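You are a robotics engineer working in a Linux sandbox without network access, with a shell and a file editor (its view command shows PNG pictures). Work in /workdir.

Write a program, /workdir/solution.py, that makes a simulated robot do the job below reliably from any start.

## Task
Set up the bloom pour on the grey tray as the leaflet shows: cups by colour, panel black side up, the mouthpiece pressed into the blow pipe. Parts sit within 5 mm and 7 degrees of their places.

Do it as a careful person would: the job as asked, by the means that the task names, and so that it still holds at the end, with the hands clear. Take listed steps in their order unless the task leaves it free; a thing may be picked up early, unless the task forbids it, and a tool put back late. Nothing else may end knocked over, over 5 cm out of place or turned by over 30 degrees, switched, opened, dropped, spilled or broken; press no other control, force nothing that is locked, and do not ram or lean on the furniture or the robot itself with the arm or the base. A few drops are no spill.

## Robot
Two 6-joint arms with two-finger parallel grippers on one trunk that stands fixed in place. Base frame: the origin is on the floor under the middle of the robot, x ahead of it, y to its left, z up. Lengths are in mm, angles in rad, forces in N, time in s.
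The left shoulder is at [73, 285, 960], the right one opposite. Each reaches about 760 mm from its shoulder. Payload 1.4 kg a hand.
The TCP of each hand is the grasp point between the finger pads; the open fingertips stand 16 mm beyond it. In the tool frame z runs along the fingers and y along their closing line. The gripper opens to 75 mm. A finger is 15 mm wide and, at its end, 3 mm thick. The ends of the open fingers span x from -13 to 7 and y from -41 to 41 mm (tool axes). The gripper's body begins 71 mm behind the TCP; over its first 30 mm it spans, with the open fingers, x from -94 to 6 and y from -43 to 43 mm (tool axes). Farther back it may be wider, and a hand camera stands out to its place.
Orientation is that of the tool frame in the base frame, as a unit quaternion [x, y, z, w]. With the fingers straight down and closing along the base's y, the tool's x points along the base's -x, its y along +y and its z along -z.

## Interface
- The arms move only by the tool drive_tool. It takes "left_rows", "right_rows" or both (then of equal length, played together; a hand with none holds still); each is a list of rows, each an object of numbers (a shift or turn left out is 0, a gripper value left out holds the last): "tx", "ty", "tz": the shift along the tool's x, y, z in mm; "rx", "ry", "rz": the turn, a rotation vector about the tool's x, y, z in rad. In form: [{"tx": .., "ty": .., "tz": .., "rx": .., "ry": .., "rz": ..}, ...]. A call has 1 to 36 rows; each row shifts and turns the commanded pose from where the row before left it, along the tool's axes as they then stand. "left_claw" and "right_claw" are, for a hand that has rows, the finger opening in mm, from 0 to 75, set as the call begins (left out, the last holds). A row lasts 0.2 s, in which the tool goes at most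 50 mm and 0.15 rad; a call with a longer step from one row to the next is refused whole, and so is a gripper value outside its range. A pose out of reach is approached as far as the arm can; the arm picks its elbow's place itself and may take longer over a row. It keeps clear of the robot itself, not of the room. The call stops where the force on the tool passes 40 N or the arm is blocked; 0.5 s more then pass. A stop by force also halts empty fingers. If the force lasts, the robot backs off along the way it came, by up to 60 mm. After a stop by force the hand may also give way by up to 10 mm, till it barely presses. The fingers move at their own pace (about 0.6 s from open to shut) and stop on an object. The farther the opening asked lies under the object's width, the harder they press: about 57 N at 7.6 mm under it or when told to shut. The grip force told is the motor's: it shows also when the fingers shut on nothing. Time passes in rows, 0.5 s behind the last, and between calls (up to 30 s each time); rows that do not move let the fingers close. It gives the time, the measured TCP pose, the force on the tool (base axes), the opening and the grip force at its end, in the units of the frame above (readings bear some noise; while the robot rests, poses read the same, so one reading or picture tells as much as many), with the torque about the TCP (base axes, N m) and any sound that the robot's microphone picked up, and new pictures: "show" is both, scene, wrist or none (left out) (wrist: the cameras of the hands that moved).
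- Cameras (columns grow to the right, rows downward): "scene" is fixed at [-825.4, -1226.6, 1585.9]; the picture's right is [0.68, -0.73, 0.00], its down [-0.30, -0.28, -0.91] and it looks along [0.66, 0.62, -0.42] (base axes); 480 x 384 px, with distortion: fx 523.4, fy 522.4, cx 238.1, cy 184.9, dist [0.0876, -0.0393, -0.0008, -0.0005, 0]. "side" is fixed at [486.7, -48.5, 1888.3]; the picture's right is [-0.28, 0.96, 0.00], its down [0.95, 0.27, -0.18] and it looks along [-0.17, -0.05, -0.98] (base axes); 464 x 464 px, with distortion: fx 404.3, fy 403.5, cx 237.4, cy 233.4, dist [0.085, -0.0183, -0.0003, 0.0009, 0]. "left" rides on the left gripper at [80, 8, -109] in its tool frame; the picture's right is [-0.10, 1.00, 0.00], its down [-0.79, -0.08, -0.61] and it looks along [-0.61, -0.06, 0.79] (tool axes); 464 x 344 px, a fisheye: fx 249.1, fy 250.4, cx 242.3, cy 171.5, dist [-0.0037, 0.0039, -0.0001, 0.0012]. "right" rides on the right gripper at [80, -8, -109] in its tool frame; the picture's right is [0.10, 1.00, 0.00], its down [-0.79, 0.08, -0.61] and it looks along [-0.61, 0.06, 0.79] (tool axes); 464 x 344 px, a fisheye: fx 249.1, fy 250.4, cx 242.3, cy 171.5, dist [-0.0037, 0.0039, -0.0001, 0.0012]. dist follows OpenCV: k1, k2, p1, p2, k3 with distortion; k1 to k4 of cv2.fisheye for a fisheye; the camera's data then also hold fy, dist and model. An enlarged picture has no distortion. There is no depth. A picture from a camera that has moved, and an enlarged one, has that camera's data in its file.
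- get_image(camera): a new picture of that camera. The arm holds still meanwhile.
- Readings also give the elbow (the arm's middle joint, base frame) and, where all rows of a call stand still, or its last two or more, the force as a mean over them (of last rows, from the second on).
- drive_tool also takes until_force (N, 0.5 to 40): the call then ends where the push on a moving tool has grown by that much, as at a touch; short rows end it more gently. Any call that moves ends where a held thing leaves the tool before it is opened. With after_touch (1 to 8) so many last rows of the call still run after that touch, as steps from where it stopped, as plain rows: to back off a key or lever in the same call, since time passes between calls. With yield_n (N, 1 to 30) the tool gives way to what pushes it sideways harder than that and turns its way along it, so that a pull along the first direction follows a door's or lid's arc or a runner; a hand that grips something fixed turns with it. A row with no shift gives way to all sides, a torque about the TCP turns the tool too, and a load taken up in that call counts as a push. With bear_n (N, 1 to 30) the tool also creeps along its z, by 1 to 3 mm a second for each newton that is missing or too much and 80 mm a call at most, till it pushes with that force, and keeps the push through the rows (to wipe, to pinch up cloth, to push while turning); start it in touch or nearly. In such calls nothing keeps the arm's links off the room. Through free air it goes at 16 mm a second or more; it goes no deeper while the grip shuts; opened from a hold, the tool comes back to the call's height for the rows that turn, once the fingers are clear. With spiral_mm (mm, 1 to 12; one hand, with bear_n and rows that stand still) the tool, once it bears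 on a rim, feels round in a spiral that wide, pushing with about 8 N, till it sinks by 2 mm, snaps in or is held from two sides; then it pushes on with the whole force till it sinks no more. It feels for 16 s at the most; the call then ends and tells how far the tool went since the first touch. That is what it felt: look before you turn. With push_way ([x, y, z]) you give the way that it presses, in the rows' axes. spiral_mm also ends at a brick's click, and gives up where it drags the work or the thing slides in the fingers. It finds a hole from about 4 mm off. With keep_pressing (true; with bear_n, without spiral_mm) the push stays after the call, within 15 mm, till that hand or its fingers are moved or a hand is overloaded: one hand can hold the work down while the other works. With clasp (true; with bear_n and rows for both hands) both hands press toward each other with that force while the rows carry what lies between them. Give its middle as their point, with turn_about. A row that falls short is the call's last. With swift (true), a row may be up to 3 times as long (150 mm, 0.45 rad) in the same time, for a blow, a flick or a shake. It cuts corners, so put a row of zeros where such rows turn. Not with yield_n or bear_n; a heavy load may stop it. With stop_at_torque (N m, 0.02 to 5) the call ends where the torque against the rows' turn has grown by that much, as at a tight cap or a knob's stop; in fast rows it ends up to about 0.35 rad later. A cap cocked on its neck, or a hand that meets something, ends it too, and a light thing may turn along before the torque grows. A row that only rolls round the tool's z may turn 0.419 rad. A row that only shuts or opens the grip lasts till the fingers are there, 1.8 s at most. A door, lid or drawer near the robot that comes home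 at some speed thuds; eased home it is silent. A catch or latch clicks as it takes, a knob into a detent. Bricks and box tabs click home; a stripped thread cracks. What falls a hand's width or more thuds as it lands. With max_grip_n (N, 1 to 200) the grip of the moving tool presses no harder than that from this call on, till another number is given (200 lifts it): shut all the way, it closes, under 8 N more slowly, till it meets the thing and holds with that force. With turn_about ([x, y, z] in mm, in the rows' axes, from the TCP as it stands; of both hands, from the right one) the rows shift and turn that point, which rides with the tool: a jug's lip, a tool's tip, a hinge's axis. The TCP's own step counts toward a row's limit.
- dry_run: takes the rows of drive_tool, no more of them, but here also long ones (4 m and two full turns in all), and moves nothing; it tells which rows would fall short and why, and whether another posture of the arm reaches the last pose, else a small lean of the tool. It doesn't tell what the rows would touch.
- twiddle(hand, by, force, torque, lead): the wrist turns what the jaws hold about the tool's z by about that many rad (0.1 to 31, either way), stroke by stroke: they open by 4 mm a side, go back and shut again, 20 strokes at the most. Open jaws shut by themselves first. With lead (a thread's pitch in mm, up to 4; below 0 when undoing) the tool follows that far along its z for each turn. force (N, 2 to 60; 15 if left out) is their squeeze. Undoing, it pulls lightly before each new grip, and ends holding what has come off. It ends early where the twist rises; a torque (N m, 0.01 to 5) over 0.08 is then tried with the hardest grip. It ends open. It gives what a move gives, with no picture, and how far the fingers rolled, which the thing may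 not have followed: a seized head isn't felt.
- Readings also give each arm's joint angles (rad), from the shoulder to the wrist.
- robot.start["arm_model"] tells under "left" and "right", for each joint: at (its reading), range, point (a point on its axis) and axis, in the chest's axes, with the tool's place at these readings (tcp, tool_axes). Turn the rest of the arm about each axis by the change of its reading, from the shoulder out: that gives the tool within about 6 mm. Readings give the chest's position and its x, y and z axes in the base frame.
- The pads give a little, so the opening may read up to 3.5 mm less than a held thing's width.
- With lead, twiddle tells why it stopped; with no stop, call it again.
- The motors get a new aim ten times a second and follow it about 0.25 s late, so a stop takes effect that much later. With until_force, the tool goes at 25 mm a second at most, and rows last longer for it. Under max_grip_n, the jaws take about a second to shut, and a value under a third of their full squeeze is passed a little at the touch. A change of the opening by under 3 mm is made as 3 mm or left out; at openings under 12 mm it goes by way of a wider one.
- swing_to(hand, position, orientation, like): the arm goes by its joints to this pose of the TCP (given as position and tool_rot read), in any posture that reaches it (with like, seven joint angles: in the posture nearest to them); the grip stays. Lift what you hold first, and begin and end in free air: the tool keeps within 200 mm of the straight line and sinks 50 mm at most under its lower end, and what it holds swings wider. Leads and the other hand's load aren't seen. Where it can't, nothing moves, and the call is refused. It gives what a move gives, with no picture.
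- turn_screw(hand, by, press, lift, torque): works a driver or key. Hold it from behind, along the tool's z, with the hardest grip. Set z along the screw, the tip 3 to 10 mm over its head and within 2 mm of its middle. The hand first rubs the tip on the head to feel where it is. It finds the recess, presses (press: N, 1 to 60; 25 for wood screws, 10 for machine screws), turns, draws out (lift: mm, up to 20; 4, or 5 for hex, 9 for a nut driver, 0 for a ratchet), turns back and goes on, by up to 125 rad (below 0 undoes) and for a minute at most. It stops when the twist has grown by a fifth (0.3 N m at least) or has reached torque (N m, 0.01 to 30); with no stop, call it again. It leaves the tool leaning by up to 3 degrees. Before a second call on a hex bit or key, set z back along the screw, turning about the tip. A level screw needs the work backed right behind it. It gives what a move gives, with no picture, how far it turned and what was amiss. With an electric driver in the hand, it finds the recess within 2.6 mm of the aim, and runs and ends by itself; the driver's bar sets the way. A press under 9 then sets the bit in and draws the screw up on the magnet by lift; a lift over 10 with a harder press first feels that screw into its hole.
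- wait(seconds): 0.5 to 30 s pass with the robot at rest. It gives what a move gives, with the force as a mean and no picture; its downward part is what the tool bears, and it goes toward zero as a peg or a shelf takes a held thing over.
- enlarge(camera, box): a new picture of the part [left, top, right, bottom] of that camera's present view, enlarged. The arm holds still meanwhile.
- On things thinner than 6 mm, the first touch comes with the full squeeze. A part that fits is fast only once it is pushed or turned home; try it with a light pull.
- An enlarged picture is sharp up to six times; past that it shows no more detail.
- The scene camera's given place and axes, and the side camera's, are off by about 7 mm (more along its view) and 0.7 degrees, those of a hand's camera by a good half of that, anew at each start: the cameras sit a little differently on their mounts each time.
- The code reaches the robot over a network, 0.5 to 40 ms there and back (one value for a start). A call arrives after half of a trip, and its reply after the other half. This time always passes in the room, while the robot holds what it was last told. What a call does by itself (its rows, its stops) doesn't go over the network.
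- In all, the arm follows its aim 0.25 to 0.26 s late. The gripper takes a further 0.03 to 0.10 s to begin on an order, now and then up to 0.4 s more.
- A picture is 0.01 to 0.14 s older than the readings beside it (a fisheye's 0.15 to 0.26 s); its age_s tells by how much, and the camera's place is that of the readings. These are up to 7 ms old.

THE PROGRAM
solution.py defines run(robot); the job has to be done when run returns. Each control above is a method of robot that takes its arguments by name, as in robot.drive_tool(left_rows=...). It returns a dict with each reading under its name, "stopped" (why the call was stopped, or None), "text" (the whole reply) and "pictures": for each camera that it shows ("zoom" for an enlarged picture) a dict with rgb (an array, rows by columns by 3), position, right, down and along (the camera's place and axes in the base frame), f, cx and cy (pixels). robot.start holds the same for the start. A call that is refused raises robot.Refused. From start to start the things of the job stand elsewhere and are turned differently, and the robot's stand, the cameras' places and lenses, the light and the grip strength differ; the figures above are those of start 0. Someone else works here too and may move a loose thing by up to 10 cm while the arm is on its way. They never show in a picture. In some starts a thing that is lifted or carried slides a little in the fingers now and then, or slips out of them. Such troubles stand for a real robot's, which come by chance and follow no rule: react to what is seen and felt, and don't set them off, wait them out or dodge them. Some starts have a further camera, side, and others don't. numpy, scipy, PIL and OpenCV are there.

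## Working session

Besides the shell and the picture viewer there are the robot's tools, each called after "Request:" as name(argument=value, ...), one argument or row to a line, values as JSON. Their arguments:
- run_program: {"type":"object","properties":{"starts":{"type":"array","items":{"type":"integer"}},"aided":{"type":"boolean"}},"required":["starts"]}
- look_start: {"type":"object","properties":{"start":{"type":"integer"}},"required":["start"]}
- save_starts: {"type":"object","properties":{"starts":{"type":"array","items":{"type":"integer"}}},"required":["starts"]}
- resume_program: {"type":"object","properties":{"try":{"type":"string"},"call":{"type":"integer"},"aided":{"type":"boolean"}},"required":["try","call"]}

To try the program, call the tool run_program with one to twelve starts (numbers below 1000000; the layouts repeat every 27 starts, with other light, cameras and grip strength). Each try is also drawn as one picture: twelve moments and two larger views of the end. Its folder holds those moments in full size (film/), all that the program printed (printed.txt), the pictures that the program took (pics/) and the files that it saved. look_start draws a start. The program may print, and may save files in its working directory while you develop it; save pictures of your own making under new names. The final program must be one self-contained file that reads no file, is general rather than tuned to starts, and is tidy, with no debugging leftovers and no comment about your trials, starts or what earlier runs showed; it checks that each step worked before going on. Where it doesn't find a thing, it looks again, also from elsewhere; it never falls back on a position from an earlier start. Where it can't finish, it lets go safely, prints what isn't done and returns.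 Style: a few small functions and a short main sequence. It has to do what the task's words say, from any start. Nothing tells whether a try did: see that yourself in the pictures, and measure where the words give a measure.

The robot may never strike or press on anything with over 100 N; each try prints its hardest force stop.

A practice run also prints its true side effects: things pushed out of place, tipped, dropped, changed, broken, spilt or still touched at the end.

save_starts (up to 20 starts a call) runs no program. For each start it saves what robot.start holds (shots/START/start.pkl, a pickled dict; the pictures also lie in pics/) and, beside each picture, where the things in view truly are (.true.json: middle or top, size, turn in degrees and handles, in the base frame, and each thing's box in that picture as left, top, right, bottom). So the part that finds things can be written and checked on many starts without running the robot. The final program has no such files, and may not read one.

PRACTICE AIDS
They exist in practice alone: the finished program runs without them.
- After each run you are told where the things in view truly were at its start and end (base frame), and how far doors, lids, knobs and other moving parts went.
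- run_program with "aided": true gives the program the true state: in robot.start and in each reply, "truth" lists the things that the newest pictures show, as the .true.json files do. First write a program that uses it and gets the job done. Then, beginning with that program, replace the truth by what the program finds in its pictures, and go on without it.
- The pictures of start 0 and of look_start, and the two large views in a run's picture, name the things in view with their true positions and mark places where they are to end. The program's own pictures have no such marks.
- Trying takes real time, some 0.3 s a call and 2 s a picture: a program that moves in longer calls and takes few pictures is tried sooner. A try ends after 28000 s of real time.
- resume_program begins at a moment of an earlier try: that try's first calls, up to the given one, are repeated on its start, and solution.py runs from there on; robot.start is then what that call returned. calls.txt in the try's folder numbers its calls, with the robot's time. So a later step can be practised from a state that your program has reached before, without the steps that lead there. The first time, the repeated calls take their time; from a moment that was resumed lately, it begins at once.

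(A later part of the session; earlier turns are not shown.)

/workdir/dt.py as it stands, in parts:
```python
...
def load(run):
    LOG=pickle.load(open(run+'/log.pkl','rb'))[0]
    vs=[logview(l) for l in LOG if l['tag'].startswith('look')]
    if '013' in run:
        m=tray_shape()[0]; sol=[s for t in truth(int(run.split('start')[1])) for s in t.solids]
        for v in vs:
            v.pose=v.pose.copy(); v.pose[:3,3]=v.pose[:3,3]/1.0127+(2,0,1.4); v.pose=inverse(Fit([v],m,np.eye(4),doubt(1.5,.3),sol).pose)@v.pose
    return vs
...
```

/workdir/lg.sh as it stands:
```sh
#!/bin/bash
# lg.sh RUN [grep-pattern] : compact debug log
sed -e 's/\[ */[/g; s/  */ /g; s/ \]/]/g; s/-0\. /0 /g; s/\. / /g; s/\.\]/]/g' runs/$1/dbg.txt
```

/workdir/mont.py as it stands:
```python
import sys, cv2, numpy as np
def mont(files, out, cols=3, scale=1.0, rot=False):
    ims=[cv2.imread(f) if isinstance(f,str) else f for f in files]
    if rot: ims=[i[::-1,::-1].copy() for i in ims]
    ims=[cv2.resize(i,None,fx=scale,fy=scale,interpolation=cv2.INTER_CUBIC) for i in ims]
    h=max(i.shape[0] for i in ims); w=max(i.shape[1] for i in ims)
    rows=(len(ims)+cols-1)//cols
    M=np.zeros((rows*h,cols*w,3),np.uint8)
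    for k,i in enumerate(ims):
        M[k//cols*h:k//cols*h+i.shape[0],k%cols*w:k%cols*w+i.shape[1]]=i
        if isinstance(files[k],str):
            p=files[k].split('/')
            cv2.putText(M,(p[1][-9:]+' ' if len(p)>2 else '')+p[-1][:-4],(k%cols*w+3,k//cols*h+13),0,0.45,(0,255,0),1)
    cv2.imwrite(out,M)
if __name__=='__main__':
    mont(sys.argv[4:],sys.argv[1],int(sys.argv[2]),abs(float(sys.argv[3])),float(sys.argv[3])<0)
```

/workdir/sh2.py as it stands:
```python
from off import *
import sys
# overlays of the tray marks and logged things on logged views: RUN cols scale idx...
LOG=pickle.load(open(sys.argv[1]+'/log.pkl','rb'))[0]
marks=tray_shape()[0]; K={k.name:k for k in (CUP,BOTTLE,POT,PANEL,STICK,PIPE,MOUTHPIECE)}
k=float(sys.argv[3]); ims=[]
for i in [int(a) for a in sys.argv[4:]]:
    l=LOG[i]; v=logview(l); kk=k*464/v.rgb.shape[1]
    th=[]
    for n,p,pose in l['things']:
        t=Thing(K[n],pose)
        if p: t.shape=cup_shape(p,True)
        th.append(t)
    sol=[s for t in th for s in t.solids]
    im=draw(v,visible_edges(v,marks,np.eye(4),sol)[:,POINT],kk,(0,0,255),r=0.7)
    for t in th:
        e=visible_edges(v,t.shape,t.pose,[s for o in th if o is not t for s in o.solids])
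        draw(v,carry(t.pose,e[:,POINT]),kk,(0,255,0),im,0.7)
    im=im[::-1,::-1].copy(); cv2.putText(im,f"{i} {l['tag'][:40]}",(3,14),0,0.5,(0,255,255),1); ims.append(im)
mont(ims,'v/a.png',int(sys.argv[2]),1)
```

```bash
cd /workdir && ./lg.sh 017_start7 | tail -45 | cut -c1-170; echo ------; ./lg.sh 017_start4 | tail -60 | cut -c1-170; cat off.py
```

```text
 lowered 6 short -0.2 miss 1.5 [2.5, 0.1, 0.5]
 lowered 0 short 10.1 miss 4.4 [-10.7, 6.0, 0.1]
 lowered 0 short -0.7 miss 1.2 [2.5, -0.1, 2.4]
 grip 60 -> 59.5 0N z 46.7
 #83 cal l 343/0.77 [-0.1 -0.2 0.6 0 -0.1 -0.1]
 #83 cal2 l 269/0.81 [-0.4 0.3 -0.7 0.1 0 -0.2]
 #83 refit white cup 145/0.72 [-0.1 0.1 0 0 0 0.3] -> [112.4 63.3 5] yaw -179 lean 0.2
 PUT white cup misfit [0.4 1]
== call 235 t426 right bottle [-62.4 -404.6] -> [35 128 5] cost 16 yaw -55 pitch 50 h 42
 grip 46 -> 46.2 0N z 298.2
 #85 cal2 r 210/0.61 [0.4 -1.9 -2.3 -0.3 0.3 0.2]
 #85 refit bottle 184/0.77 [2.2 -1.3 0.5 0 0.1 -0.1] -> [-60.2 -405.7 0.8] yaw 5 lean 0.1
 settle True [-1.1 -0.2 0.3] call 241
 entered [3 0.5 1.1]
 #86 refit bottle 63/0.61 [-1.7 -0.9 -0.3 0 0.1 0.1] -> [-61.8 -406.8 0.4] yaw 5 lean 0.1
 settle True [-0.6 0.2 -1] call 244
 entered [2.8 -0.5 0.4]
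 #87 refit bottle 12/0.12 [7.5 6.3 -0.2 -0.1 0.1 -0.5] -> [-61.8 -406.8 0.4] yaw 5 lean 0.1
== call 248 t442 right bottle [-61.8 -406.8] -> [35 128 5] cost 16 yaw -55 pitch 50 h 42
 grip 46 -> 46.2 0N z 288.9
 #89 cal2 r 174/0.51 [2.6 -2 -1.7 -0.2 0.1 0.2]
 #89 refit bottle 41/0.17 [-10.4 -9.3 -0.1 0 0 1.1] -> [-61.8 -406.8 0.4] yaw 5 lean 0.1
 RELOCATE bottle
 #90 cal r 293/0.87 [-3.5 -0.6 -1.7 -0.1 0.4 0.1]
 #90 cal2 r 553/0.76 [0.4 -1.1 -0.4 -0.1 0 -0]
 #91 cal r 397/0.77 [0.1 -0.1 0.4 0 -0.1 0.1]
 #91 cal2 r 929/0.71 [0.1 -0.1 -0.7 0 0.1 -0]
 #92 cal r 212/0.77 [0.5 0.6 1.2 0.1 -0.1 -0]
 #92 cal2 r 188/0.80 [-0.2 0.3 -0.2 0 0 -0]
 #93 cal r 334/0.79 [-2.3 -4.2 -4.4 -0.6 0.3 -0.1]
 #93 cal2 r 1204/0.82 [-0.2 -0.6 -1.6 -0.1 0.1 0.1]
 #94 cal r 214/0.66 [-0.4 0.2 -0.2 0 0 0]
 #94 cal2 r 1253/0.78 [-0.2 0.1 -1.4 0 -0.1 0.1]
 #95 cal r 387/0.84 [0.8 0 1 0 -0.1 -0]
 #95 cal2 r 560/0.89 [-0.1 0.3 -0.7 0 0.1 -0]
 #96 cal r 328/0.78 [0.4 0.7 0.3 0.1 -0.1 0.1]
 #96 cal2 r 1221/0.83 [0 -0.6 -0.5 0 -0.2 0.1]
 #97 cal l 516/0.83 [-2.3 -0.2 -1.4 0 0.2 -0.1]
 #97 cal2 l 1132/0.89 [-0.2 -0.4 -0.9 0 0 -0.1]
 #98 cal l 410/0.89 [-1.3 0.1 -0.8 0.1 0 -0.2]
 #98 cal2 l 1180/0.86 [-0.5 0.1 -0.4 0 -0.1 -0.2]
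 #99 cal l 449/0.84 [-1.7 0.8 -0.2 0.1 0.2 0]
 #99 cal2 l 573/0.87 [-0.5 0.2 -0.1 0.1 0 0]
 #100 cal l 394/0.93 [-1.5 0.7 -0.4 0.1 0.2 0.1]
 #100 cal2 l 571/0.93 [0 -0.1 -0.4 0 0 -0]
------
 entered [-0.1 0 2.5]
 #78 refit bottle 72/0.69 [0.5 0.3 0 0.1 -0.1 2.3] -> [79.9 -212.1 0.4] yaw -3 lean 0.1
 grip 0 -> 27.3 11N z 45.8
 #80 cal l 332/0.72 [1.1 -0.4 1.3 0 -0.3 -0.1]
 #80 cal2 l 690/0.72 [-0.4 0 -0.4 0 0.1 -0.1]
 #80 hold 87/0.51 [-0.2 0.1 0 0 0 0]
 settle True [0.5 -0.2 0.2] call 226
 #82 cal l 304/0.68 [-0.5 1.3 -0.6 0.1 0.1 0.2]
 #82 cal2 l 529/0.73 [-0.6 0.3 -0.3 0 0.1 -0.1]
 #82 hold 111/0.53 [5.8 -0.3 -4.4 -0.9 7.2 4.4]
 settle True [0.4 -1.5 -0.5] call 233
 #84 cal l 278/0.70 [-0.5 -1.6 0.7 0 -0.1 -0.2]
 #84 cal2 l 402/0.73 [-0.4 0.1 -0.4 0 0 -0.1]
 #84 hold 94/0.47 [3.9 -0.7 -2.5 -0.6 4.8 2]
 settle True [0 1 -0.2] call 240
 #86 cal l 240/0.63 [0.4 -0.7 0.2 0 -0.1 -0.1]
 #86 cal2 l 371/0.70 [-0.7 0.5 -0.5 0.1 0 -0.2]
 #86 hold 101/0.45 [3.4 -0.2 1.2 -0.1 5.4 -0.7]
 settle True [0 -0.3 -1] call 246
 #88 cal l 269/0.70 [0.2 1.2 -0.3 0.2 -0.2 -0.1]
 #88 cal2 l 333/0.67 [-1 0.9 -0.4 0.1 0 -0.3]
 #88 hold 87/0.38 [4 1 -4.1 0 5.5 2.9]
 settle True [-0.3 0.6 0.2] call 250
 #90 cal l 250/0.66 [0.1 0.8 -0.7 0.1 0 0]
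 #90 cal2 l 308/0.55 [-1.4 0.8 -0.4 0.2 0.2 -0.2]
 #90 hold 71/0.35 [4.1 -0.1 2.9 -0.5 1.4 3.3]
 settle True [-1.1 0.5 0] call 257
 #92 cal l 249/0.68 [1 1.9 0.5 0 -0.1 0.2]
 #92 cal2 l 286/0.59 [-1.4 0.9 -0.2 0.1 0.2 -0.2]
 #92 hold 74/0.36 [2.2 0.6 0.8 0.5 -0.4 -0.1]
 lowered 7.5 short 2.2 miss 3.1 [-3.8, 0.2, 3.6]
 lowered 7.5 short -1.7 miss 1.7 [0.7, 1.4, 3.3]
 lowered 0 short 0.2 miss 1.2 [0.5, 0.8, 3.1]
 grip 38 -> 38.2 0N z 67.4
 #94 cal l 307/0.70 [0.8 0.5 0.2 0 0 0.1]
 #94 cal2 l 401/0.68 [-0.6 0.2 -0.2 0 0 -0.1]
 #94 refit bottle 51/0.24 [-6.1 10.5 2.7 -0.2 0 5.4] -> [35 128 5] yaw 0 lean 0.0
 RELOCATE bottle
 #95 cal l 272/0.72 [0.9 0.7 0.1 0 -0.1 0.1]
 #95 cal2 l 820/0.89 [0 0.1 -0.6 0.1 0 0.1]
 #96 cal l 233/0.73 [0.9 0.7 0.4 0 -0.1 0.1]
 #96 cal2 l 827/0.87 [-0.2 0.3 0 0.1 0 -0]
 #97 cal l 258/0.73 [-1 -0.5 -0.3 0 0.1 -0.1]
 #97 cal2 l 551/0.81 [0.1 -0.1 -0.5 0.1 0 0.1]
 #98 cal l 401/0.81 [0.2 0.2 -0.1 0 0 -0]
 #98 cal2 l 930/0.85 [-0.1 -0.7 -1 0 0.1 -0]
 #99 cal l 409/0.84 [-0.4 0.1 -0.3 0 0 -0]
 #99 cal2 l 1247/0.83 [-0.2 -1.2 -1.1 0 0 -0]
 #100 cal l 438/0.79 [-0.6 -0.2 -0.7 0 0.1 0]
 #100 cal2 l 721/0.83 [-0.2 -0.3 -0.7 0 0.1 0.1]
 #101 cal l 277/0.71 [0.5 -0.3 -0.5 0 0 0]
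 #101 cal2 l 783/0.85 [-0.1 -0.1 -0.8 0 0.1 -0]
 #102 cal r 252/0.56 [-1.3 -1.8 0.5 -0.1 0.1 -0]
 #102 cal2 r 603/0.69 [-0.2 0.2 -1.5 0 -0.2 0.2]
 #103 cal r 188/0.60 [2.1 0.5 1.1 0.1 -0.2 -0.1]
 #103 cal2 r 872/0.68 [-0.6 0 -1.6 -0.1 -0.5 0]
 #104 cal r 296/0.64 [-1 2.2 1.9 0.5 -0.1 -0.1]
 #104 cal2 r 502/0.61 [-0.7 0.3 -0.8 0 0.1 -0]
 #105 cal r 271/0.63 [-1.6 1.4 0.6 0.3 0 0.1]
 #105 cal2 r 685/0.67 [-0.5 0.5 -0.6 0.1 0 -0.1]
import pickle,time,glob
from lib import *
from mont import mont
np.set_printoptions(precision=1,suppress=True,linewidth=200)
def mkview(d):
    v=View.__new__(View); v.screens=(); v.__dict__.update(d); v.images={}; return v
def draw(v,pts=None,k=1,col=(0,0,255),im=None,r=1):
    if im is None: im=cv2.resize(v.rgb[...,::-1].copy(),None,fx=k,fy=k,interpolation=cv2.INTER_CUBIC)
    if pts is not None and len(pts):
        for q in (v.pixels(np.asarray(pts))+.5)*k-.5:
            if abs(q).max()<1e4: cv2.circle(im,(int(q[0]*8),int(q[1]*8)),int(8*r),col,-1,cv2.LINE_AA,3)
    return im
class FakeRobot:
    def __init__(s,n): s.start=pickle.load(open(f'shots/{n}/start.pkl','rb'))
DEG=np.array([1,1,1,57.3,57.3,57.3])

def logview(l,mount=None):
    v=mkview(l['view']); v.screens=[Solid(*s) for s in v.screens]; return v
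```

View /workdir/start0/pics/000_scene.png

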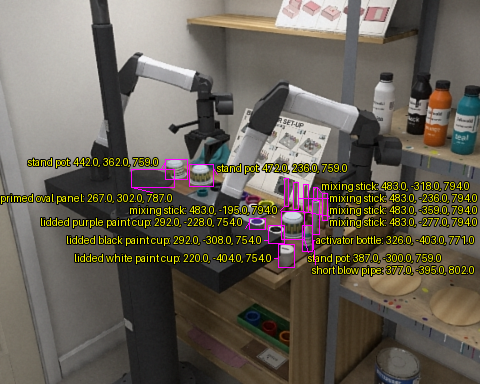

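```bash
cd /workdir && python sh2.py runs/017_start4 4 0.8 77 78 80 82 84 86 90 92 && cp v/a.png v/b.png && python sh2.py runs/017_start7 4 0.8 84 85 86 87
```

```text
(no output)
```

View /workdir/v/b.png

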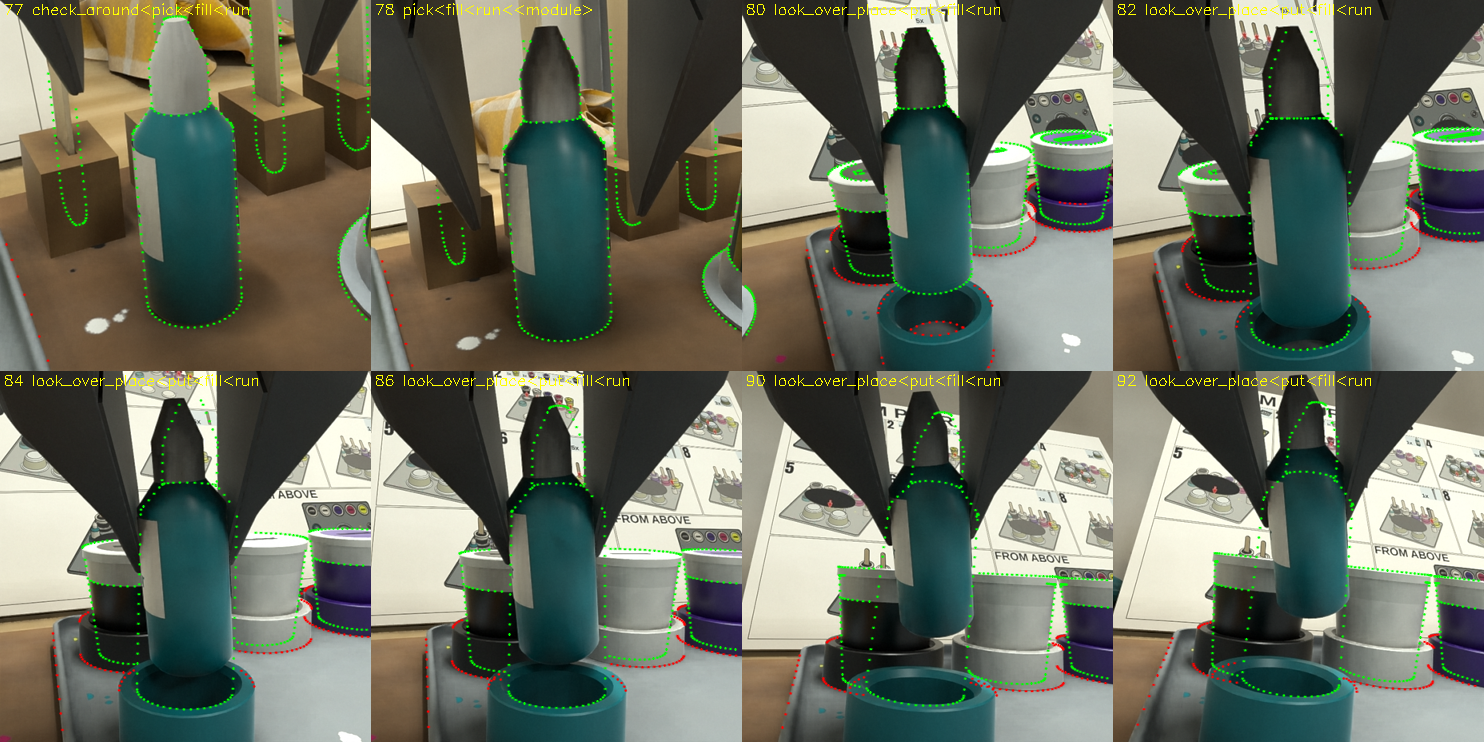

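View /workdir/v/a.png

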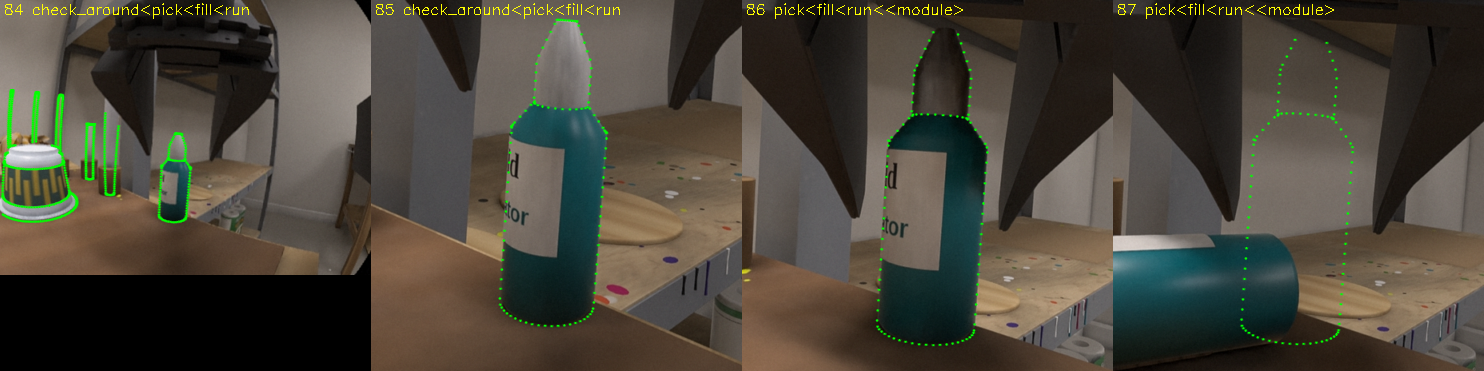

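```bash
cd /workdir && cat > fr.py <<'EOF'
from off import *
import sys
import matplotlib
EOF
python -c "import matplotlib; print(matplotlib.__version__)"; python - <<'EOF'
import pickle,numpy as np
np.set_printoptions(precision=1,suppress=True,linewidth=200)
for r in ('017_start3','017_start4','017_start7'):
    M=pickle.load(open(f'/workdir/runs/{r}/moves.pkl','rb')); print(r,len(M))
M=pickle.load(open(f'/workdir/runs/017_start3/moves.pkl','rb'))
for m in M:
    e=(m['aims'][-1]-m['motors'])*1000
    if np.abs(e).max()>45 and np.allclose(m['aims'][-1],m['aims'][-2]): print(m['call'],m['side'],len(m['aims']),e,np.round(m['aims'][-1],2).tolist(),m['force'])
EOF
```

```text
017_start3 208
017_start4 183
017_start7 174
42 right 9 [ 13.8  43.6  26.8 -61.9 -18.8  14.7] [0.56, 0.08, 2.56, 0.5, -0.04, -1.58] [0.7, -0.6, 1.8]
43 right 9 [ 19.9  54.7  31.8 -80.9 -21.7  17.5] [0.56, 0.09, 2.57, 0.5, -0.05, -1.58] [0.3, -0.8, 3.0]
44 right 9 [ 25.6  69.7  32.3 -88.9 -23.3  29. ] [0.56, 0.1, 2.58, 0.5, -0.05, -1.57] [0.5, -0.6, 2.6]
45 right 9 [  16.7   69.7   43.  -101.9  -26.6   16.8] [0.56, 0.1, 2.58, 0.5, -0.05, -1.57] [1.8, -1.4, 1.7]
46 right 8 [  17.8  187.1   83.7 -267.   -28.4  -19.2] [0.56, 0.22, 2.62, 0.33, -0.06, -1.6] [0.6, -0.1, 1.9]
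47 right 6 [  18.1   86.1  112.6 -227.8  -28.4  -17.8] [0.56, -0.02, 2.5, 0.58, -0.06, -1.61] [0.4, -0.1, -1.6]
49 right 3 [ -30.7  -74.   218.1 -161.9  -37.2  -31.8] [-0.03, -0.44, 2.0, 1.1, -0.02, -0.04] [-0.1, 0.4, -3.3]
50 right 25 [  15.2  130.2  122.7 -262.8   -0.7  -37. ] [0.56, 0.05, 2.55, 0.58, -0.02, -1.61] [-0.2, -0.2, 2.4]
53 right 9 [  15.2  150.4  105.7 -262.4  -25.7  -15.8] [0.56, 0.1, 2.58, 0.5, -0.06, -1.57] [1.1, -2.1, 2.3]
54 right 9 [  20.2  150.2  106.4 -260.7  -27.8  -14. ] [0.56, 0.1, 2.58, 0.5, -0.06, -1.58] [0.5, -1.1, 1.8]
55 right 9 [  18.2  154.2  103.3 -260.7  -27.7  -13. ] [0.56, 0.1, 2.58, 0.5, -0.06, -1.59] [0.5, -1.7, 2.0]
56 right 9 [  18.2  152.1  112.3 -265.8  -28.6  -16.5] [0.56, 0.1, 2.58, 0.5, -0.06, -1.59] [1.3, -2.3, 2.4]
57 right 9 [  20.2  150.1  108.2 -263.8  -28.6  -13.5] [0.56, 0.1, 2.58, 0.5, -0.06, -1.59] [1.2, -1.5, 1.4]
58 right 11 [  16.4  184.9   87.4 -275.8  -27.5  -28.3] [0.56, 0.22, 2.62, 0.34, -0.06, -1.61] [0.8, -1.1, 3.1]
59 right 6 [  14.7   86.5  108.4 -217.9  -28.3  -27.2] [0.56, -0.02, 2.5, 0.58, -0.06, -1.61] [0.0, -1.9, -2.4]
61 right 3 [ -30.2  -74.1  213.8 -160.3  -34.   -28.6] [-0.03, -0.44, 2.0, 1.09, -0.02, -0.06] [0.4, 0.5, -2.9]
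62 right 25 [  15.7  125.4  119.3 -254.    -2.1  -37.2] [0.56, 0.05, 2.55, 0.58, -0.02, -1.61] [0.4, -1.7, 2.8]
65 right 9 [  20.   148.6  106.8 -263.6  -28.2  -22.8] [0.56, 0.1, 2.58, 0.5, -0.06, -1.59] [0.6, -0.9, 2.8]
66 right 9 [  16.1  153.4  110.6 -266.8  -28.9  -19.9] [0.56, 0.1, 2.58, 0.5, -0.06, -1.59] [-0.3, -1.7, 2.2]
67 right 9 [  18.1  155.4  106.5 -264.8  -28.8  -15.9] [0.56, 0.1, 2.58, 0.5, -0.06, -1.59] [1.0, -1.3, 3.1]
68 right 9 [  20.1  151.3  105.5 -261.8  -28.8  -15.9] [0.56, 0.1, 2.58, 0.5, -0.06, -1.59] [0.4, -1.0, 1.4]
69 right 9 [  13.1  151.3  103.5 -259.9  -30.7  -18. ] [0.56, 0.1, 2.58, 0.5, -0.06, -1.59] [0.7, -1.2, 3.1]
70 right 11 [  11.4  188.2   85.5 -281.9  -27.7  -36.8] [0.56, 0.22, 2.62, 0.33, -0.06, -1.61] [-0.6, -0.5, 2.7]
71 right 6 [   4.    76.8  115.7 -218.9  -28.5  -31.6] [0.54, -0.02, 2.5, 0.58, -0.06, -1.61] [1.0, 2.4, -1.5]
73 right 3 [ -34.8  -77.2  226.5 -170.4  -43.4  -34.1] [-0.03, -0.44, 2.0, 1.09, -0.02, -0.06] [-0.8, 1.4, -2.3]
74 right 24 [   9.9  136.7  116.6 -259.    -4.4  -45.6] [0.56, 0.05, 2.55, 0.58, -0.02, -1.61] [1.6, 0.0, 2.1]
77 right 9 [  18.8  157.   105.7 -267.8  -27.   -24.8] [0.56, 0.1, 2.58, 0.5, -0.06, -1.59] [1.6, -0.3, 2.0]
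78 right 9 [  19.7  150.   113.6 -272.9  -27.9  -16. ] [0.56, 0.1, 2.58, 0.5, -0.06, -1.59] [0.8, -0.8, 2.1]
79 right 9 [  19.7  156.   110.5 -273.   -27.9  -14. ] [0.56, 0.1, 2.58, 0.5, -0.06, -1.59] [-0.2, -1.4, 3.2]
80 right 9 [  19.8  152.   108.5 -270.   -29.9  -13. ] [0.56, 0.1, 2.58, 0.5, -0.06, -1.59] [0.8, -1.2, 2.3]
81 right 9 [  21.8  156.   108.5 -270.   -29.9  -11.1] [0.56, 0.1, 2.58, 0.5, -0.06, -1.59] [1.1, -2.4, 2.7]
82 right 11 [  16.9  193.8   82.7 -288.   -26.9  -26. ] [0.56, 0.22, 2.62, 0.33, -0.06, -1.61] [1.1, -1.8, 2.6]
83 right 6 [  19.4  108.3  104.8 -240.   -27.8  -24.7] [0.56, 0.03, 2.5, 0.58, -0.06, -1.61] [0.3, -0.9, -2.0]
85 right 3 [ -29.9  -77.5  232.7 -172.5  -33.5  -25. ] [-0.03, -0.44, 2.0, 1.09, -0.02, -0.06] [0.3, 0.4, -3.1]
86 right 25 [  14.5  139.5  123.8 -272.    -1.8  -41.7] [0.56, 0.05, 2.55, 0.58, -0.02, -1.61] [-0.2, -1.5, 1.6]
89 right 9 [  14.   154.   107.  -273.3  -25.7  -20.2] [0.56, 0.1, 2.58, 0.5, -0.06, -1.59] [1.5, 0.2, 1.8]
90 right 9 [  21.2  160.8  109.8 -278.4  -27.6  -13.4] [0.56, 0.1, 2.58, 0.5, -0.06, -1.59] [0.3, -1.2, 2.5]
91 right 9 [  22.3  164.8  111.8 -281.4  -28.5  -13.5] [0.56, 0.1, 2.58, 0.5, -0.06, -1.59] [0.5, -1.4, 3.2]
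92 right 9 [  19.3  162.8  113.8 -283.4  -28.5  -12.5] [0.56, 0.1, 2.58, 0.5, -0.06, -1.59] [1.6, -0.7, 2.1]
93 right 9 [  22.3  167.8  107.8 -281.4  -27.5  -12.5] [0.56, 0.1, 2.58, 0.5, -0.06, -1.59] [0.9, -0.8, 2.2]
94 right 12 [  20.4  194.    83.6 -291.5  -27.5  -29.4] [0.56, 0.22, 2.62, 0.33, -0.06, -1.61] [1.0, 0.2, 1.5]
95 right 6 [  20.9   97.1  110.2 -240.3  -27.4  -27.1] [0.56, 0.03, 2.5, 0.58, -0.06, -1.61] [1.2, -0.9, -1.8]
97 right 3 [ -33.1  -74.8  229.1 -173.8  -39.7  -30.1] [-0.03, -0.44, 2.0, 1.09, -0.02, -0.06] [-0.6, 1.6, -3.7]
98 right 25 [  12.   135.   126.1 -271.3   -2.3  -40.2] [0.56, 0.05, 2.55, 0.58, -0.02, -1.61] [0.1, -0.1, 3.0]
101 right 9 [  17.9  156.1  114.9 -278.7  -30.6  -20.4] [0.56, 0.1, 2.58, 0.5, -0.06, -1.59] [0.0, -1.8, 2.8]
102 right 9 [  17.9  155.8  113.5 -278.   -30.4  -18.5] [0.56, 0.1, 2.58, 0.5, -0.06, -1.59] [1.1, -1.7, 2.2]
103 right 9 [  19.9  157.8  113.4 -279.1  -30.4  -14.5] [0.56, 0.1, 2.58, 0.5, -0.06, -1.59] [0.8, -1.5, 2.4]
104 right 9 [  17.9  158.7  113.3 -279.1  -30.3  -13.5] [0.56, 0.1, 2.58, 0.5, -0.06, -1.59] [1.6, -0.6, 2.2]
105 right 9 [  15.9  158.7  106.3 -276.2  -30.3  -14.5] [0.56, 0.1, 2.58, 0.5, -0.06, -1.59] [-0.5, -1.0, 2.0]
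106 right 11 [  16.   198.6   81.3 -289.2  -28.3  -32.5] [0.56, 0.22, 2.62, 0.33, -0.06, -1.61] [0.9, -0.7, 2.3]
107 right 6 [  17.4   99.    98.4 -231.3  -28.2  -30. ] [0.56, 0.05, 2.5, 0.58, -0.06, -1.61] [0.8, -0.4, -2.1]
109 right 3 [ -30.3  -74.9  229.6 -171.4  -40.   -27.3] [-0.03, -0.44, 2.0, 1.09, -0.02, -0.06] [1.0, 1.2, -3.3]
110 right 25 [  15.5  140.9  124.3 -271.4   -6.1  -39.1] [0.56, 0.05, 2.55, 0.58, -0.02, -1.61] [1.1, -1.1, 1.6]
113 right 9 [  17.2  153.2  117.9 -282.4  -30.3  -24.1] [0.56, 0.1, 2.58, 0.5, -0.06, -1.6] [1.0, -1.0, 2.2]
114 right 9 [  14.2  155.3  111.  -273.3  -28.4  -24.1] [0.56, 0.1, 2.58, 0.5, -0.06, -1.6] [0.2, -1.7, 2.7]
115 right 9 [  21.2  162.3  104.  -273.3  -28.4  -19.1] [0.56, 0.1, 2.58, 0.5, -0.06, -1.6] [1.3, -0.4, 2.0]
116 right 9 [  22.2  156.3  111.1 -277.3  -30.4  -17.1] [0.56, 0.1, 2.58, 0.5, -0.06, -1.6] [1.2, -1.0, 2.3]
117 right 9 [  15.2  163.3  106.1 -275.3  -30.4  -14.1] [0.56, 0.1, 2.58, 0.5, -0.06, -1.6] [0.3, -1.6, 2.8]
118 right 11 [  15.2  198.1   81.4 -292.4  -25.4  -27. ] [0.56, 0.22, 2.62, 0.33, -0.06, -1.61] [0.0, -1.2, 3.5]
119 right 6 [  15.   101.9  105.5 -239.1  -26.   -25.6] [0.56, 0.05, 2.5, 0.58, -0.06, -1.61] [1.1, -0.3, -1.9]
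121 right 3 [ -37.3  -74.9  227.6 -173.5  -46.   -36.4] [-0.03, -0.44, 2.0, 1.09, -0.02, -0.06] [-0.6, 1.3, -3.3]
122 right 24 [  14.6  134.9  122.5 -268.1   -6.4  -39.6] [0.56, 0.05, 2.55, 0.58, -0.02, -1.61] [0.7, -1.0, 2.4]
125 right 9 [  13.6  160.   104.8 -271.   -30.6  -19.3] [0.56, 0.1, 2.58, 0.5, -0.06, -1.59] [1.2, -1.1, 2.7]
126 right 9 [  11.3  156.7  107.6 -274.   -32.4  -20.4] [0.56, 0.1, 2.58, 0.5, -0.06, -1.59] [0.5, -1.5, 1.1]
127 right 9 [  18.7  159.6  107.6 -274.   -32.4  -20.4] [0.56, 0.1, 2.58, 0.5, -0.06, -1.59] [1.2, -0.4, 2.7]
128 right 9 [  11.6  158.6  109.5 -276.   -34.4  -20.4] [0.56, 0.1, 2.58, 0.5, -0.06, -1.59] [0.8, -1.3, 2.8]
129 right 9 [  13.9  156.5  106.5 -276.   -28.4  -19.4] [0.56, 0.1, 2.58, 0.5, -0.06, -1.59] [0.2, -0.3, 2.9]
130 right 11 [  12.1  206.6   79.5 -298.1  -28.4  -36.4] [0.56, 0.22, 2.62, 0.33, -0.06, -1.61] [0.1, -0.5, 2.5]
131 right 6 [   4.9  109.8  109.9 -246.9  -30.3  -32.9] [0.54, 0.05, 2.5, 0.58, -0.06, -1.61] [0.7, 1.2, -2.3]
133 right 3 [ -38.6  -78.   234.  -176.8  -46.2  -32.6] [-0.03, -0.44, 2.0, 1.09, -0.02, -0.06] [-1.3, 1.1, -3.2]
134 right 25 [  17.5  141.7  120.8 -274.9   -6.2  -36. ] [0.56, 0.05, 2.55, 0.58, -0.02, -1.61] [0.7, -1.3, 2.4]
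137 right 9 [  14.4  157.7  115.  -283.9  -32.   -21.1] [0.56, 0.1, 2.58, 0.5, -0.06, -1.6] [0.7, -0.5, 3.0]
138 right 9 [  10.1  159.5  116.6 -286.1  -30.1  -21.3] [0.56, 0.1, 2.58, 0.5, -0.06, -1.6] [-0.1, -0.2, 2.2]
139 right 9 [  18.4  157.4  114.5 -281.2  -32.1  -19.3] [0.56, 0.1, 2.58, 0.5, -0.06, -1.6] [1.2, -1.3, 2.8]
140 right 9 [  15.2  164.3  114.4 -291.3  -32.1  -17.3] [0.56, 0.1, 2.58, 0.5, -0.06, -1.6] [0.7, -1.2, 2.9]
141 right 9 [  15.2  161.3  111.3 -284.3  -34.1  -17.3] [0.56, 0.1, 2.58, 0.5, -0.06, -1.6] [0.0, -0.9, 1.7]
142 right 12 [  16.2  194.9   88.6 -294.4  -30.1  -33.4] [0.56, 0.22, 2.62, 0.34, -0.06, -1.61] [-0.2, 0.5, 3.8]
143 right 6 [  16.9  102.5  105.3 -239.4  -30.1  -30.9] [0.56, 0.04, 2.5, 0.58, -0.06, -1.61] [0.3, -0.1, -2.5]
145 right 3 [ -37.7  -71.1  232.3 -177.   -44.4  -32.6] [-0.03, -0.45, 2.0, 1.09, -0.02, -0.06] [0.1, 1.3, -2.6]
146 right 25 [  14.9  140.6  119.2 -271.5   -6.1  -35.9] [0.56, 0.05, 2.55, 0.58, -0.02, -1.61] [0.2, 0.2, 2.6]
149 right 9 [  17.5  158.   113.8 -285.6  -32.4  -17.5] [0.56, 0.1, 2.58, 0.5, -0.06, -1.6] [1.3, -2.0, 3.0]
150 right 9 [  17.   164.9  107.5 -280.8  -30.3  -16. ] [0.56, 0.1, 2.58, 0.5, -0.06, -1.6] [0.4, -1.7, 3.7]
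151 right 9 [  14.9  158.9  116.4 -285.9  -32.3  -16.9] [0.56, 0.1, 2.58, 0.5, -0.06, -1.6] [1.4, -2.6, 1.9]
152 right 9 [  18.8  162.9  107.3 -278.9  -32.3  -16.8] [0.56, 0.1, 2.58, 0.5, -0.06, -1.6] [1.4, -0.7, 1.8]
153 right 9 [  18.7  158.8  111.3 -281.   -32.3  -13.8] [0.56, 0.1, 2.58, 0.5, -0.06, -1.6] [1.4, -1.5, 2.7]
154 right 12 [  19.7  196.6   86.4 -301.   -28.3  -28.7] [0.56, 0.22, 2.62, 0.33, -0.06, -1.61] [-0.1, -0.8, 3.0]
155 right 6 [  13.    95.3  111.5 -245.   -30.2  -29. ] [0.56, 0.05, 2.5, 0.58, -0.06, -1.61] [-0.1, -1.9, -3.3]
157 right 3 [ -31.5  -81.9  239.4 -179.3  -42.4  -27.7] [-0.03, -0.44, 2.0, 1.09, -0.02, -0.06] [-0.7, 0.3, -3.7]
158 right 25 [  15.8  141.2  124.4 -278.1   -7.2  -38.8] [0.56, 0.05, 2.55, 0.58, -0.02, -1.61] [0.3, -1.1, 1.5]
161 right 9 [  22.4  154.7  118.1 -289.1  -32.5  -15. ] [0.56, 0.1, 2.58, 0.5, -0.06, -1.59] [0.5, -1.3, 2.9]
162 right 9 [  20.5  152.8  116.1 -280.2  -34.3  -15.1] [0.56, 0.1, 2.58, 0.5, -0.06, -1.59] [0.8, -1.7, 1.3]
163 right 9 [  13.5  159.8  116.1 -284.2  -34.3  -19.1] [0.56, 0.1, 2.58, 0.5, -0.06, -1.59] [0.8, -1.3, 2.3]
164 right 9 [  16.1  164.9  109.1 -285.2  -34.2  -17.1] [0.56, 0.1, 2.58, 0.5, -0.06, -1.59] [1.0, -2.1, 3.0]
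165 right 9 [  20.5  161.9  113.1 -285.2  -34.2  -12.1] [0.56, 0.1, 2.58, 0.5, -0.06, -1.59] [0.2, -1.4, 2.4]
166 right 12 [  21.4  197.6   84.3 -299.3  -30.2  -22.1] [0.56, 0.22, 2.62, 0.33, -0.06, -1.61] [-0.1, 0.6, 2.4]
167 right 6 [  22.   113.5   98.4 -246.2  -30.1  -19.6] [0.56, 0.05, 2.5, 0.58, -0.06, -1.61] [-0.2, -0.8, -3.2]
169 right 3 [ -40.6  -81.9  239.3 -177.4  -46.4  -34.7] [-0.03, -0.44, 2.0, 1.09, -0.02, -0.06] [-0.7, 1.1, -2.8]
170 right 25 [  15.   136.5  129.4 -280.2   -9.   -39.6] [0.56, 0.05, 2.55, 0.58, -0.02, -1.61] [0.4, -0.5, 2.1]
173 right 9 [  15.7  158.   117.4 -291.8  -31.5  -19.7] [0.56, 0.1, 2.58, 0.5, -0.06, -1.59] [0.0, -0.6, 2.4]
174 right 9 [  15.8  154.9  119.5 -290.8  -33.6  -17.8] [0.56, 0.1, 2.58, 0.5, -0.06, -1.59] [0.7, -2.3, 1.8]
175 right 9 [  19.9  159.9  117.5 -291.8  -29.6  -15.9] [0.56, 0.1, 2.58, 0.5, -0.06, -1.59] [0.4, 0.0, 1.7]
176 right 9 [  22.9  157.9  117.5 -290.8  -31.6  -10.9] [0.56, 0.1, 2.58, 0.5, -0.06, -1.59] [1.2, -0.7, 3.6]
177 right 9 [  24.9  154.9  119.5 -288.8  -29.6   -6.9] [0.56, 0.1, 2.58, 0.5, -0.06, -1.59] [1.0, -0.4, 2.3]
178 right 12 [  23.8  199.5   90.8 -303.7  -27.6  -25. ] [0.56, 0.22, 2.62, 0.34, -0.06, -1.61] [0.3, 0.5, 2.2]
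179 right 6 [  24.5  105.4  104.8 -246.7  -29.6  -20.4] [0.56, 0.05, 2.5, 0.58, -0.06, -1.61] [0.1, -1.5, -2.6]
181 right 3 [ -33.7  -82.   242.4 -179.5  -42.5  -29.8] [-0.03, -0.44, 2.0, 1.09, -0.02, -0.06] [-0.4, 1.6, -2.7]
182 right 25 [  22.5  136.4  124.8 -274.7   -6.6  -33.4] [0.56, 0.05, 2.55, 0.58, -0.02, -1.61] [0.2, -1.9, 3.1]
185 right 9 [  18.   152.9  116.9 -283.4  -34.7  -14. ] [0.56, 0.1, 2.58, 0.5, -0.06, -1.59] [1.2, -1.5, 2.9]
186 right 9 [  20.3  161.6  111.6 -281.5  -34.6  -11.3] [0.56, 0.1, 2.58, 0.5, -0.06, -1.59] [1.2, -1.4, 3.1]
187 right 9 [  22.3  158.6  107.6 -274.6  -34.5  -11.3] [0.56, 0.1, 2.58, 0.5, -0.06, -1.59] [0.6, -1.5, 2.2]
188 right 9 [  20.4  152.5  113.5 -279.6  -28.5  -11.4] [0.56, 0.1, 2.58, 0.5, -0.06, -1.59] [0.4, -1.2, 2.4]
189 right 9 [  18.4  154.5  118.5 -290.6  -28.5  -12.4] [0.56, 0.1, 2.58, 0.5, -0.06, -1.59] [1.1, -1.4, 3.1]
190 right 12 [  17.4  196.3   90.6 -301.7  -28.5  -28.5] [0.56, 0.22, 2.62, 0.33, -0.06, -1.6] [-0.3, 0.0, 3.2]
191 right 6 [   9.1   97.8  109.7 -243.6  -30.4  -28.1] [0.56, 0.05, 2.5, 0.58, -0.06, -1.61] [0.9, -0.6, -2.0]
193 right 3 [ -38.9  -82.   235.7 -175.7  -46.6  -30.8] [-0.03, -0.45, 2.0, 1.09, -0.02, -0.06] [0.4, 0.8, -3.5]
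194 right 25 [  22.2  132.7  122.6 -269.7   -2.3  -30.1] [0.56, 0.05, 2.55, 0.58, -0.02, -1.61] [1.3, -1.7, 2.3]
197 right 9 [  16.2  151.1  113.6 -277.   -32.8  -17.5] [0.56, 0.1, 2.58, 0.5, -0.06, -1.59] [0.2, -0.7, 2.3]
198 right 9 [  18.2  150.   115.6 -277.   -32.6  -17.6] [0.56, 0.1, 2.58, 0.5, -0.06, -1.59] [0.6, -1.6, 2.1]
199 right 9 [  16.2  157.   113.6 -284.   -30.6  -17.6] [0.56, 0.1, 2.58, 0.5, -0.06, -1.59] [-0.1, -0.7, 1.3]
200 right 9 [  15.2  155.   115.6 -282.   -32.5  -19.6] [0.56, 0.1, 2.58, 0.5, -0.06, -1.59] [0.7, -1.1, 2.2]
201 right 9 [  15.2  157.   115.6 -284.   -34.5  -20.6] [0.56, 0.1, 2.58, 0.5, -0.06, -1.59] [0.9, -0.9, 3.2]
202 right 12 [  14.2  194.6   87.9 -297.   -32.5  -29.7] [0.56, 0.22, 2.62, 0.34, -0.06, -1.61] [0.6, 1.0, 1.7]
203 right 6 [   7.9   96.3  110.9 -244.   -32.3  -27.2] [0.55, 0.04, 2.5, 0.58, -0.06, -1.61] [-0.6, 0.4, -3.0]
205 right 3 [ -36.   -80.1  239.8 -177.8  -47.7  -29.9] [-0.03, -0.45, 2.0, 1.09, -0.02, -0.06] [-0.2, 0.8, -3.4]
206 right 25 [  21.8  133.6  131.9 -284.    -4.3  -33.2] [0.56, 0.05, 2.55, 0.58, -0.02, -1.61] [0.7, -1.8, 2.7]
209 right 9 [  19.   160.8  114.1 -283.5  -34.9  -20.7] [0.56, 0.1, 2.58, 0.5, -0.06, -1.59] [0.8, -1.8, 1.5]
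210 right 9 [  15.2  155.4  114.6 -283.7  -35.1  -16.8] [0.56, 0.1, 2.58, 0.5, -0.06, -1.59] [0.9, -1.7, 2.5]
211 right 9 [  15.3  157.3  114.5 -283.8  -35.1  -16.8] [0.56, 0.1, 2.58, 0.5, -0.06, -1.59] [1.8, -1.5, 1.6]
212 right 9 [  17.3  153.2  118.5 -286.8  -35.1  -16.9] [0.56, 0.1, 2.58, 0.5, -0.06, -1.59] [0.1, -1.5, 2.0]
213 right 9 [  21.3  157.2  113.4 -283.8  -35.1  -13.9] [0.56, 0.1, 2.58, 0.5, -0.06, -1.59] [0.4, -1.5, 3.3]
214 right 12 [  20.3  195.7   88.7 -299.8  -32.2  -23.9] [0.56, 0.22, 2.62, 0.34, -0.06, -1.61] [-0.9, 0.1, 2.9]
215 right 6 [  21.   106.5  102.4 -241.9  -32.2  -23.5] [0.56, 0.05, 2.5, 0.58, -0.06, -1.61] [0.2, -0.3, -1.9]
217 right 3 [ -43.1  -80.1  235.  -174.9  -51.8  -37.9] [-0.03, -0.45, 2.0, 1.09, -0.02, -0.06] [-0.3, 1.0, -3.4]
218 right 25 [  19.1  138.3  122.2 -272.    -7.3  -34.5] [0.56, 0.05, 2.55, 0.58, -0.02, -1.61] [0.5, -1.8, 2.5]
221 right 9 [  16.7  156.1  113.9 -284.6  -35.6  -18.6] [0.56, 0.1, 2.58, 0.5, -0.06, -1.59] [1.0, -2.0, 1.7]
222 right 9 [  21.1  152.1  113.  -283.6  -32.8  -16.2] [0.56, 0.1, 2.58, 0.5, -0.06, -1.59] [0.0, -0.9, 1.3]
223 right 9 [  23.   149.1  118.  -279.6  -33.9  -14.1] [0.56, 0.1, 2.58, 0.5, -0.06, -1.59] [-0.1, -1.1, 1.7]
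224 right 9 [  20.9  152.1  116.  -279.6  -33.9  -14. ] [0.56, 0.1, 2.58, 0.5, -0.06, -1.59] [1.2, -1.1, 1.9]
225 right 9 [  20.8  156.1  116.  -284.6  -33.9  -15.9] [0.56, 0.1, 2.58, 0.5, -0.06, -1.59] [1.0, -0.9, 1.9]
226 right 12 [  19.5  191.7   97.5 -303.6  -31.   -32.1] [0.56, 0.22, 2.62, 0.34, -0.06, -1.61] [-0.2, -0.9, 3.2]
227 right 6 [  20.   108.1  110.3 -253.5  -33.1  -29. ] [0.56, 0.02, 2.55, 0.58, -0.06, -1.61] [-0.4, -1.4, -2.2]
229 right 3 [ -38.9  -83.8  241.8 -182.   -47.7  -37.1] [-0.03, -0.44, 2.0, 1.09, -0.02, -0.06] [1.4, 0.4, -3.7]
230 right 24 [  19.7  128.7  129.4 -272.5  -10.2  -35.9] [0.56, 0.05, 2.55, 0.58, -0.02, -1.61] [-0.6, -0.3, 2.6]
233 right 9 [  22.5  158.   112.9 -281.7  -35.7  -17.2] [0.56, 0.1, 2.58, 0.5, -0.06, -1.6] [0.1, -2.0, 2.6]
234 right 9 [  19.2  157.9  115.8 -286.7  -35.5  -14.9] [0.56, 0.1, 2.58, 0.5, -0.06, -1.6] [0.2, -1.3, 1.2]
235 right 9 [  22.1  152.9  112.8 -277.8  -32.5  -14.8] [0.56, 0.1, 2.58, 0.5, -0.06, -1.6] [-0.1, -0.9, 3.3]
236 right 9 [  22.   156.9  112.8 -279.8  -34.4  -14.8] [0.56, 0.1, 2.58, 0.5, -0.06, -1.6] [1.0, -0.4, 1.8]
237 right 9 [  21.   154.9  113.8 -279.8  -34.4  -16.7] [0.56, 0.1, 2.58, 0.5, -0.06, -1.6] [1.4, -0.4, 2.4]
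238 right 11 [  19.9  192.4   86.2 -292.7  -34.4  -29.7] [0.56, 0.22, 2.62, 0.34, -0.06, -1.61] [-0.2, 0.5, 1.7]
239 right 6 [  14.3   87.9  111.  -231.7  -34.3  -28. ] [0.56, 0.02, 2.5, 0.58, -0.06, -1.61] [0.7, -0.6, -2.3]
241 right 3 [ -40.9  -81.8  237.9 -180.2  -49.8  -33.1] [-0.03, -0.44, 2.0, 1.09, -0.02, -0.06] [0.3, 0.4, -3.6]
242 right 25 [  14.2  131.5  125.  -272.7   -9.2  -39.9] [0.56, 0.05, 2.55, 0.58, -0.02, -1.61] [1.3, -0.9, 1.7]
245 right 9 [  18.1  157.1  118.4 -285.9  -33.1  -15.1] [0.56, 0.1, 2.58, 0.5, -0.06, -1.6] [1.0, -1.3, 3.0]
246 right 9 [  21.6  152.8  115.9 -286.2  -32.3  -14.7] [0.56, 0.1, 2.58, 0.5, -0.06, -1.59] [-0.4, -1.4, 2.5]
247 right 9 [  21.5  150.7  110.8 -278.3  -33.4  -14.6] [0.56, 0.1, 2.58, 0.5, -0.06, -1.59] [-0.1, -0.9, 1.9]
248 right 9 [  21.4  150.7  112.8 -276.3  -32.4  -14.6] [0.56, 0.1, 2.58, 0.5, -0.06, -1.59] [0.5, -1.7, 1.8]
249 right 9 [  23.4  154.6  112.7 -276.4  -33.5   -9.5] [0.56, 0.1, 2.58, 0.5, -0.06, -1.59] [0.8, -1.6, 2.6]
250 right 11 [  20.1  192.5   84.9 -293.6  -32.5  -21.7] [0.56, 0.22, 2.62, 0.33, -0.06, -1.61] [0.3, -0.5, 2.2]
251 right 6 [  13.6   98.3  108.7 -245.4  -33.7  -20.6] [0.56, 0.02, 2.5, 0.58, -0.06, -1.61] [0.0, -0.5, -1.9]
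253 right 3 [ -38.8  -81.5  236.  -175.3  -47.8  -33.2] [-0.03, -0.44, 2.0, 1.09, -0.02, -0.06] [0.2, 0.4, -2.9]
254 right 25 [  22.4  128.7  125.5 -271.5   -9.8  -34.4] [0.56, 0.05, 2.55, 0.58, -0.02, -1.61] [-1.6, -0.8, 1.5]
257 right 9 [  22.   150.4  115.8 -282.5  -35.6  -17.1] [0.56, 0.1, 2.58, 0.5, -0.06, -1.59] [0.0, 0.0, 3.0]
258 right 9 [  23.2  155.3  113.8 -278.6  -35.8  -15.3] [0.56, 0.1, 2.58, 0.5, -0.06, -1.59] [0.4, -0.3, 2.4]
259 right 9 [  20.2  155.3  117.8 -285.6  -35.9  -15.3] [0.56, 0.1, 2.58, 0.5, -0.06, -1.59] [0.3, -1.4, 3.0]
260 right 9 [  20.3  148.2  120.8 -287.6  -36.   -17.3] [0.56, 0.1, 2.58, 0.5, -0.06, -1.59] [0.9, -1.9, 3.0]
261 right 9 [  22.3  155.2  113.8 -282.6  -36.   -17.3] [0.56, 0.1, 2.58, 0.5, -0.06, -1.59] [0.3, -2.0, 1.9]
262 right 12 [  21.2  188.8   91.2 -299.5  -33.1  -22.5] [0.56, 0.22, 2.62, 0.33, -0.06, -1.61] [0.3, -0.2, 2.6]
263 right 6 [  23.    84.4  128.1 -249.5  -34.2  -19.9] [0.56, -0.01, 2.5, 0.58, -0.06, -1.61] [0.6, -0.4, -2.0]Traceback (most recent call last):
  File "<string>", line 1, in <module>
    import matplotlib; print(matplotlib.__version__)
    ^^^^^^^^^^^^^^^^^
ModuleNotFoundError: No module named 'matplotlib'
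```

```bash
cd /workdir && ls runs/017_start3 | head -20; sed -n 44,48p runs/017_start3/calls.txt | cut -c1-400; cat x/s3.py | head -30; grep -l "dry_run\|swing_to" x/* *.py; grep -rh -i "short\|guard" runs/00*/printed.txt | cut -c1-260 | sort | uniq -c | sort -rn | head -8
```

```text
calls.txt
dbg.txt
film
film.png
log.pkl
moves.pkl
pics
printed.txt
solution.py
state108.pkl
state120.pkl
state132.pkl
state144.pkl
state156.pkl
state168.pkl
state180.pkl
state192.pkl
state204.pkl
state216.pkl
state228.pkl
44 107.1 s drive_tool
45 109.2 s drive_tool
46 109.9 s drive_tool
47 111.5 s drive_tool
48 116.2 s drive_tool
def run(robot):
    bench=make_bench(robot,'/workdir/runs/015_start7/state36.pkl')
    h=bench.hands[1]; t=[c for c in bench.all(CUP) if c.paint=='yellow'][0]
    goal=shift((-126,-225.1,44.2))@pointing(np.radians(121),0)
    h.grip(68); bench.travel(h,raised(goal,45))
    for dz in (45,35,25,15,5,0,45):
        h.move(raised(goal,dz),pace=10); q=h.angles
        c,r=h.balls(q,h.gap,True); d=PLATFORM.distance(c)-r-PLATFORM_GUARD
        print(dz,h.pose[:3,3]-raised(goal,dz)[:3,3],round(d.min()),d.argmin(),c[d.argmin()],h.reply['right_force'],h.reply['text'].split('time_s')[0][:300])
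x/e2.py
```

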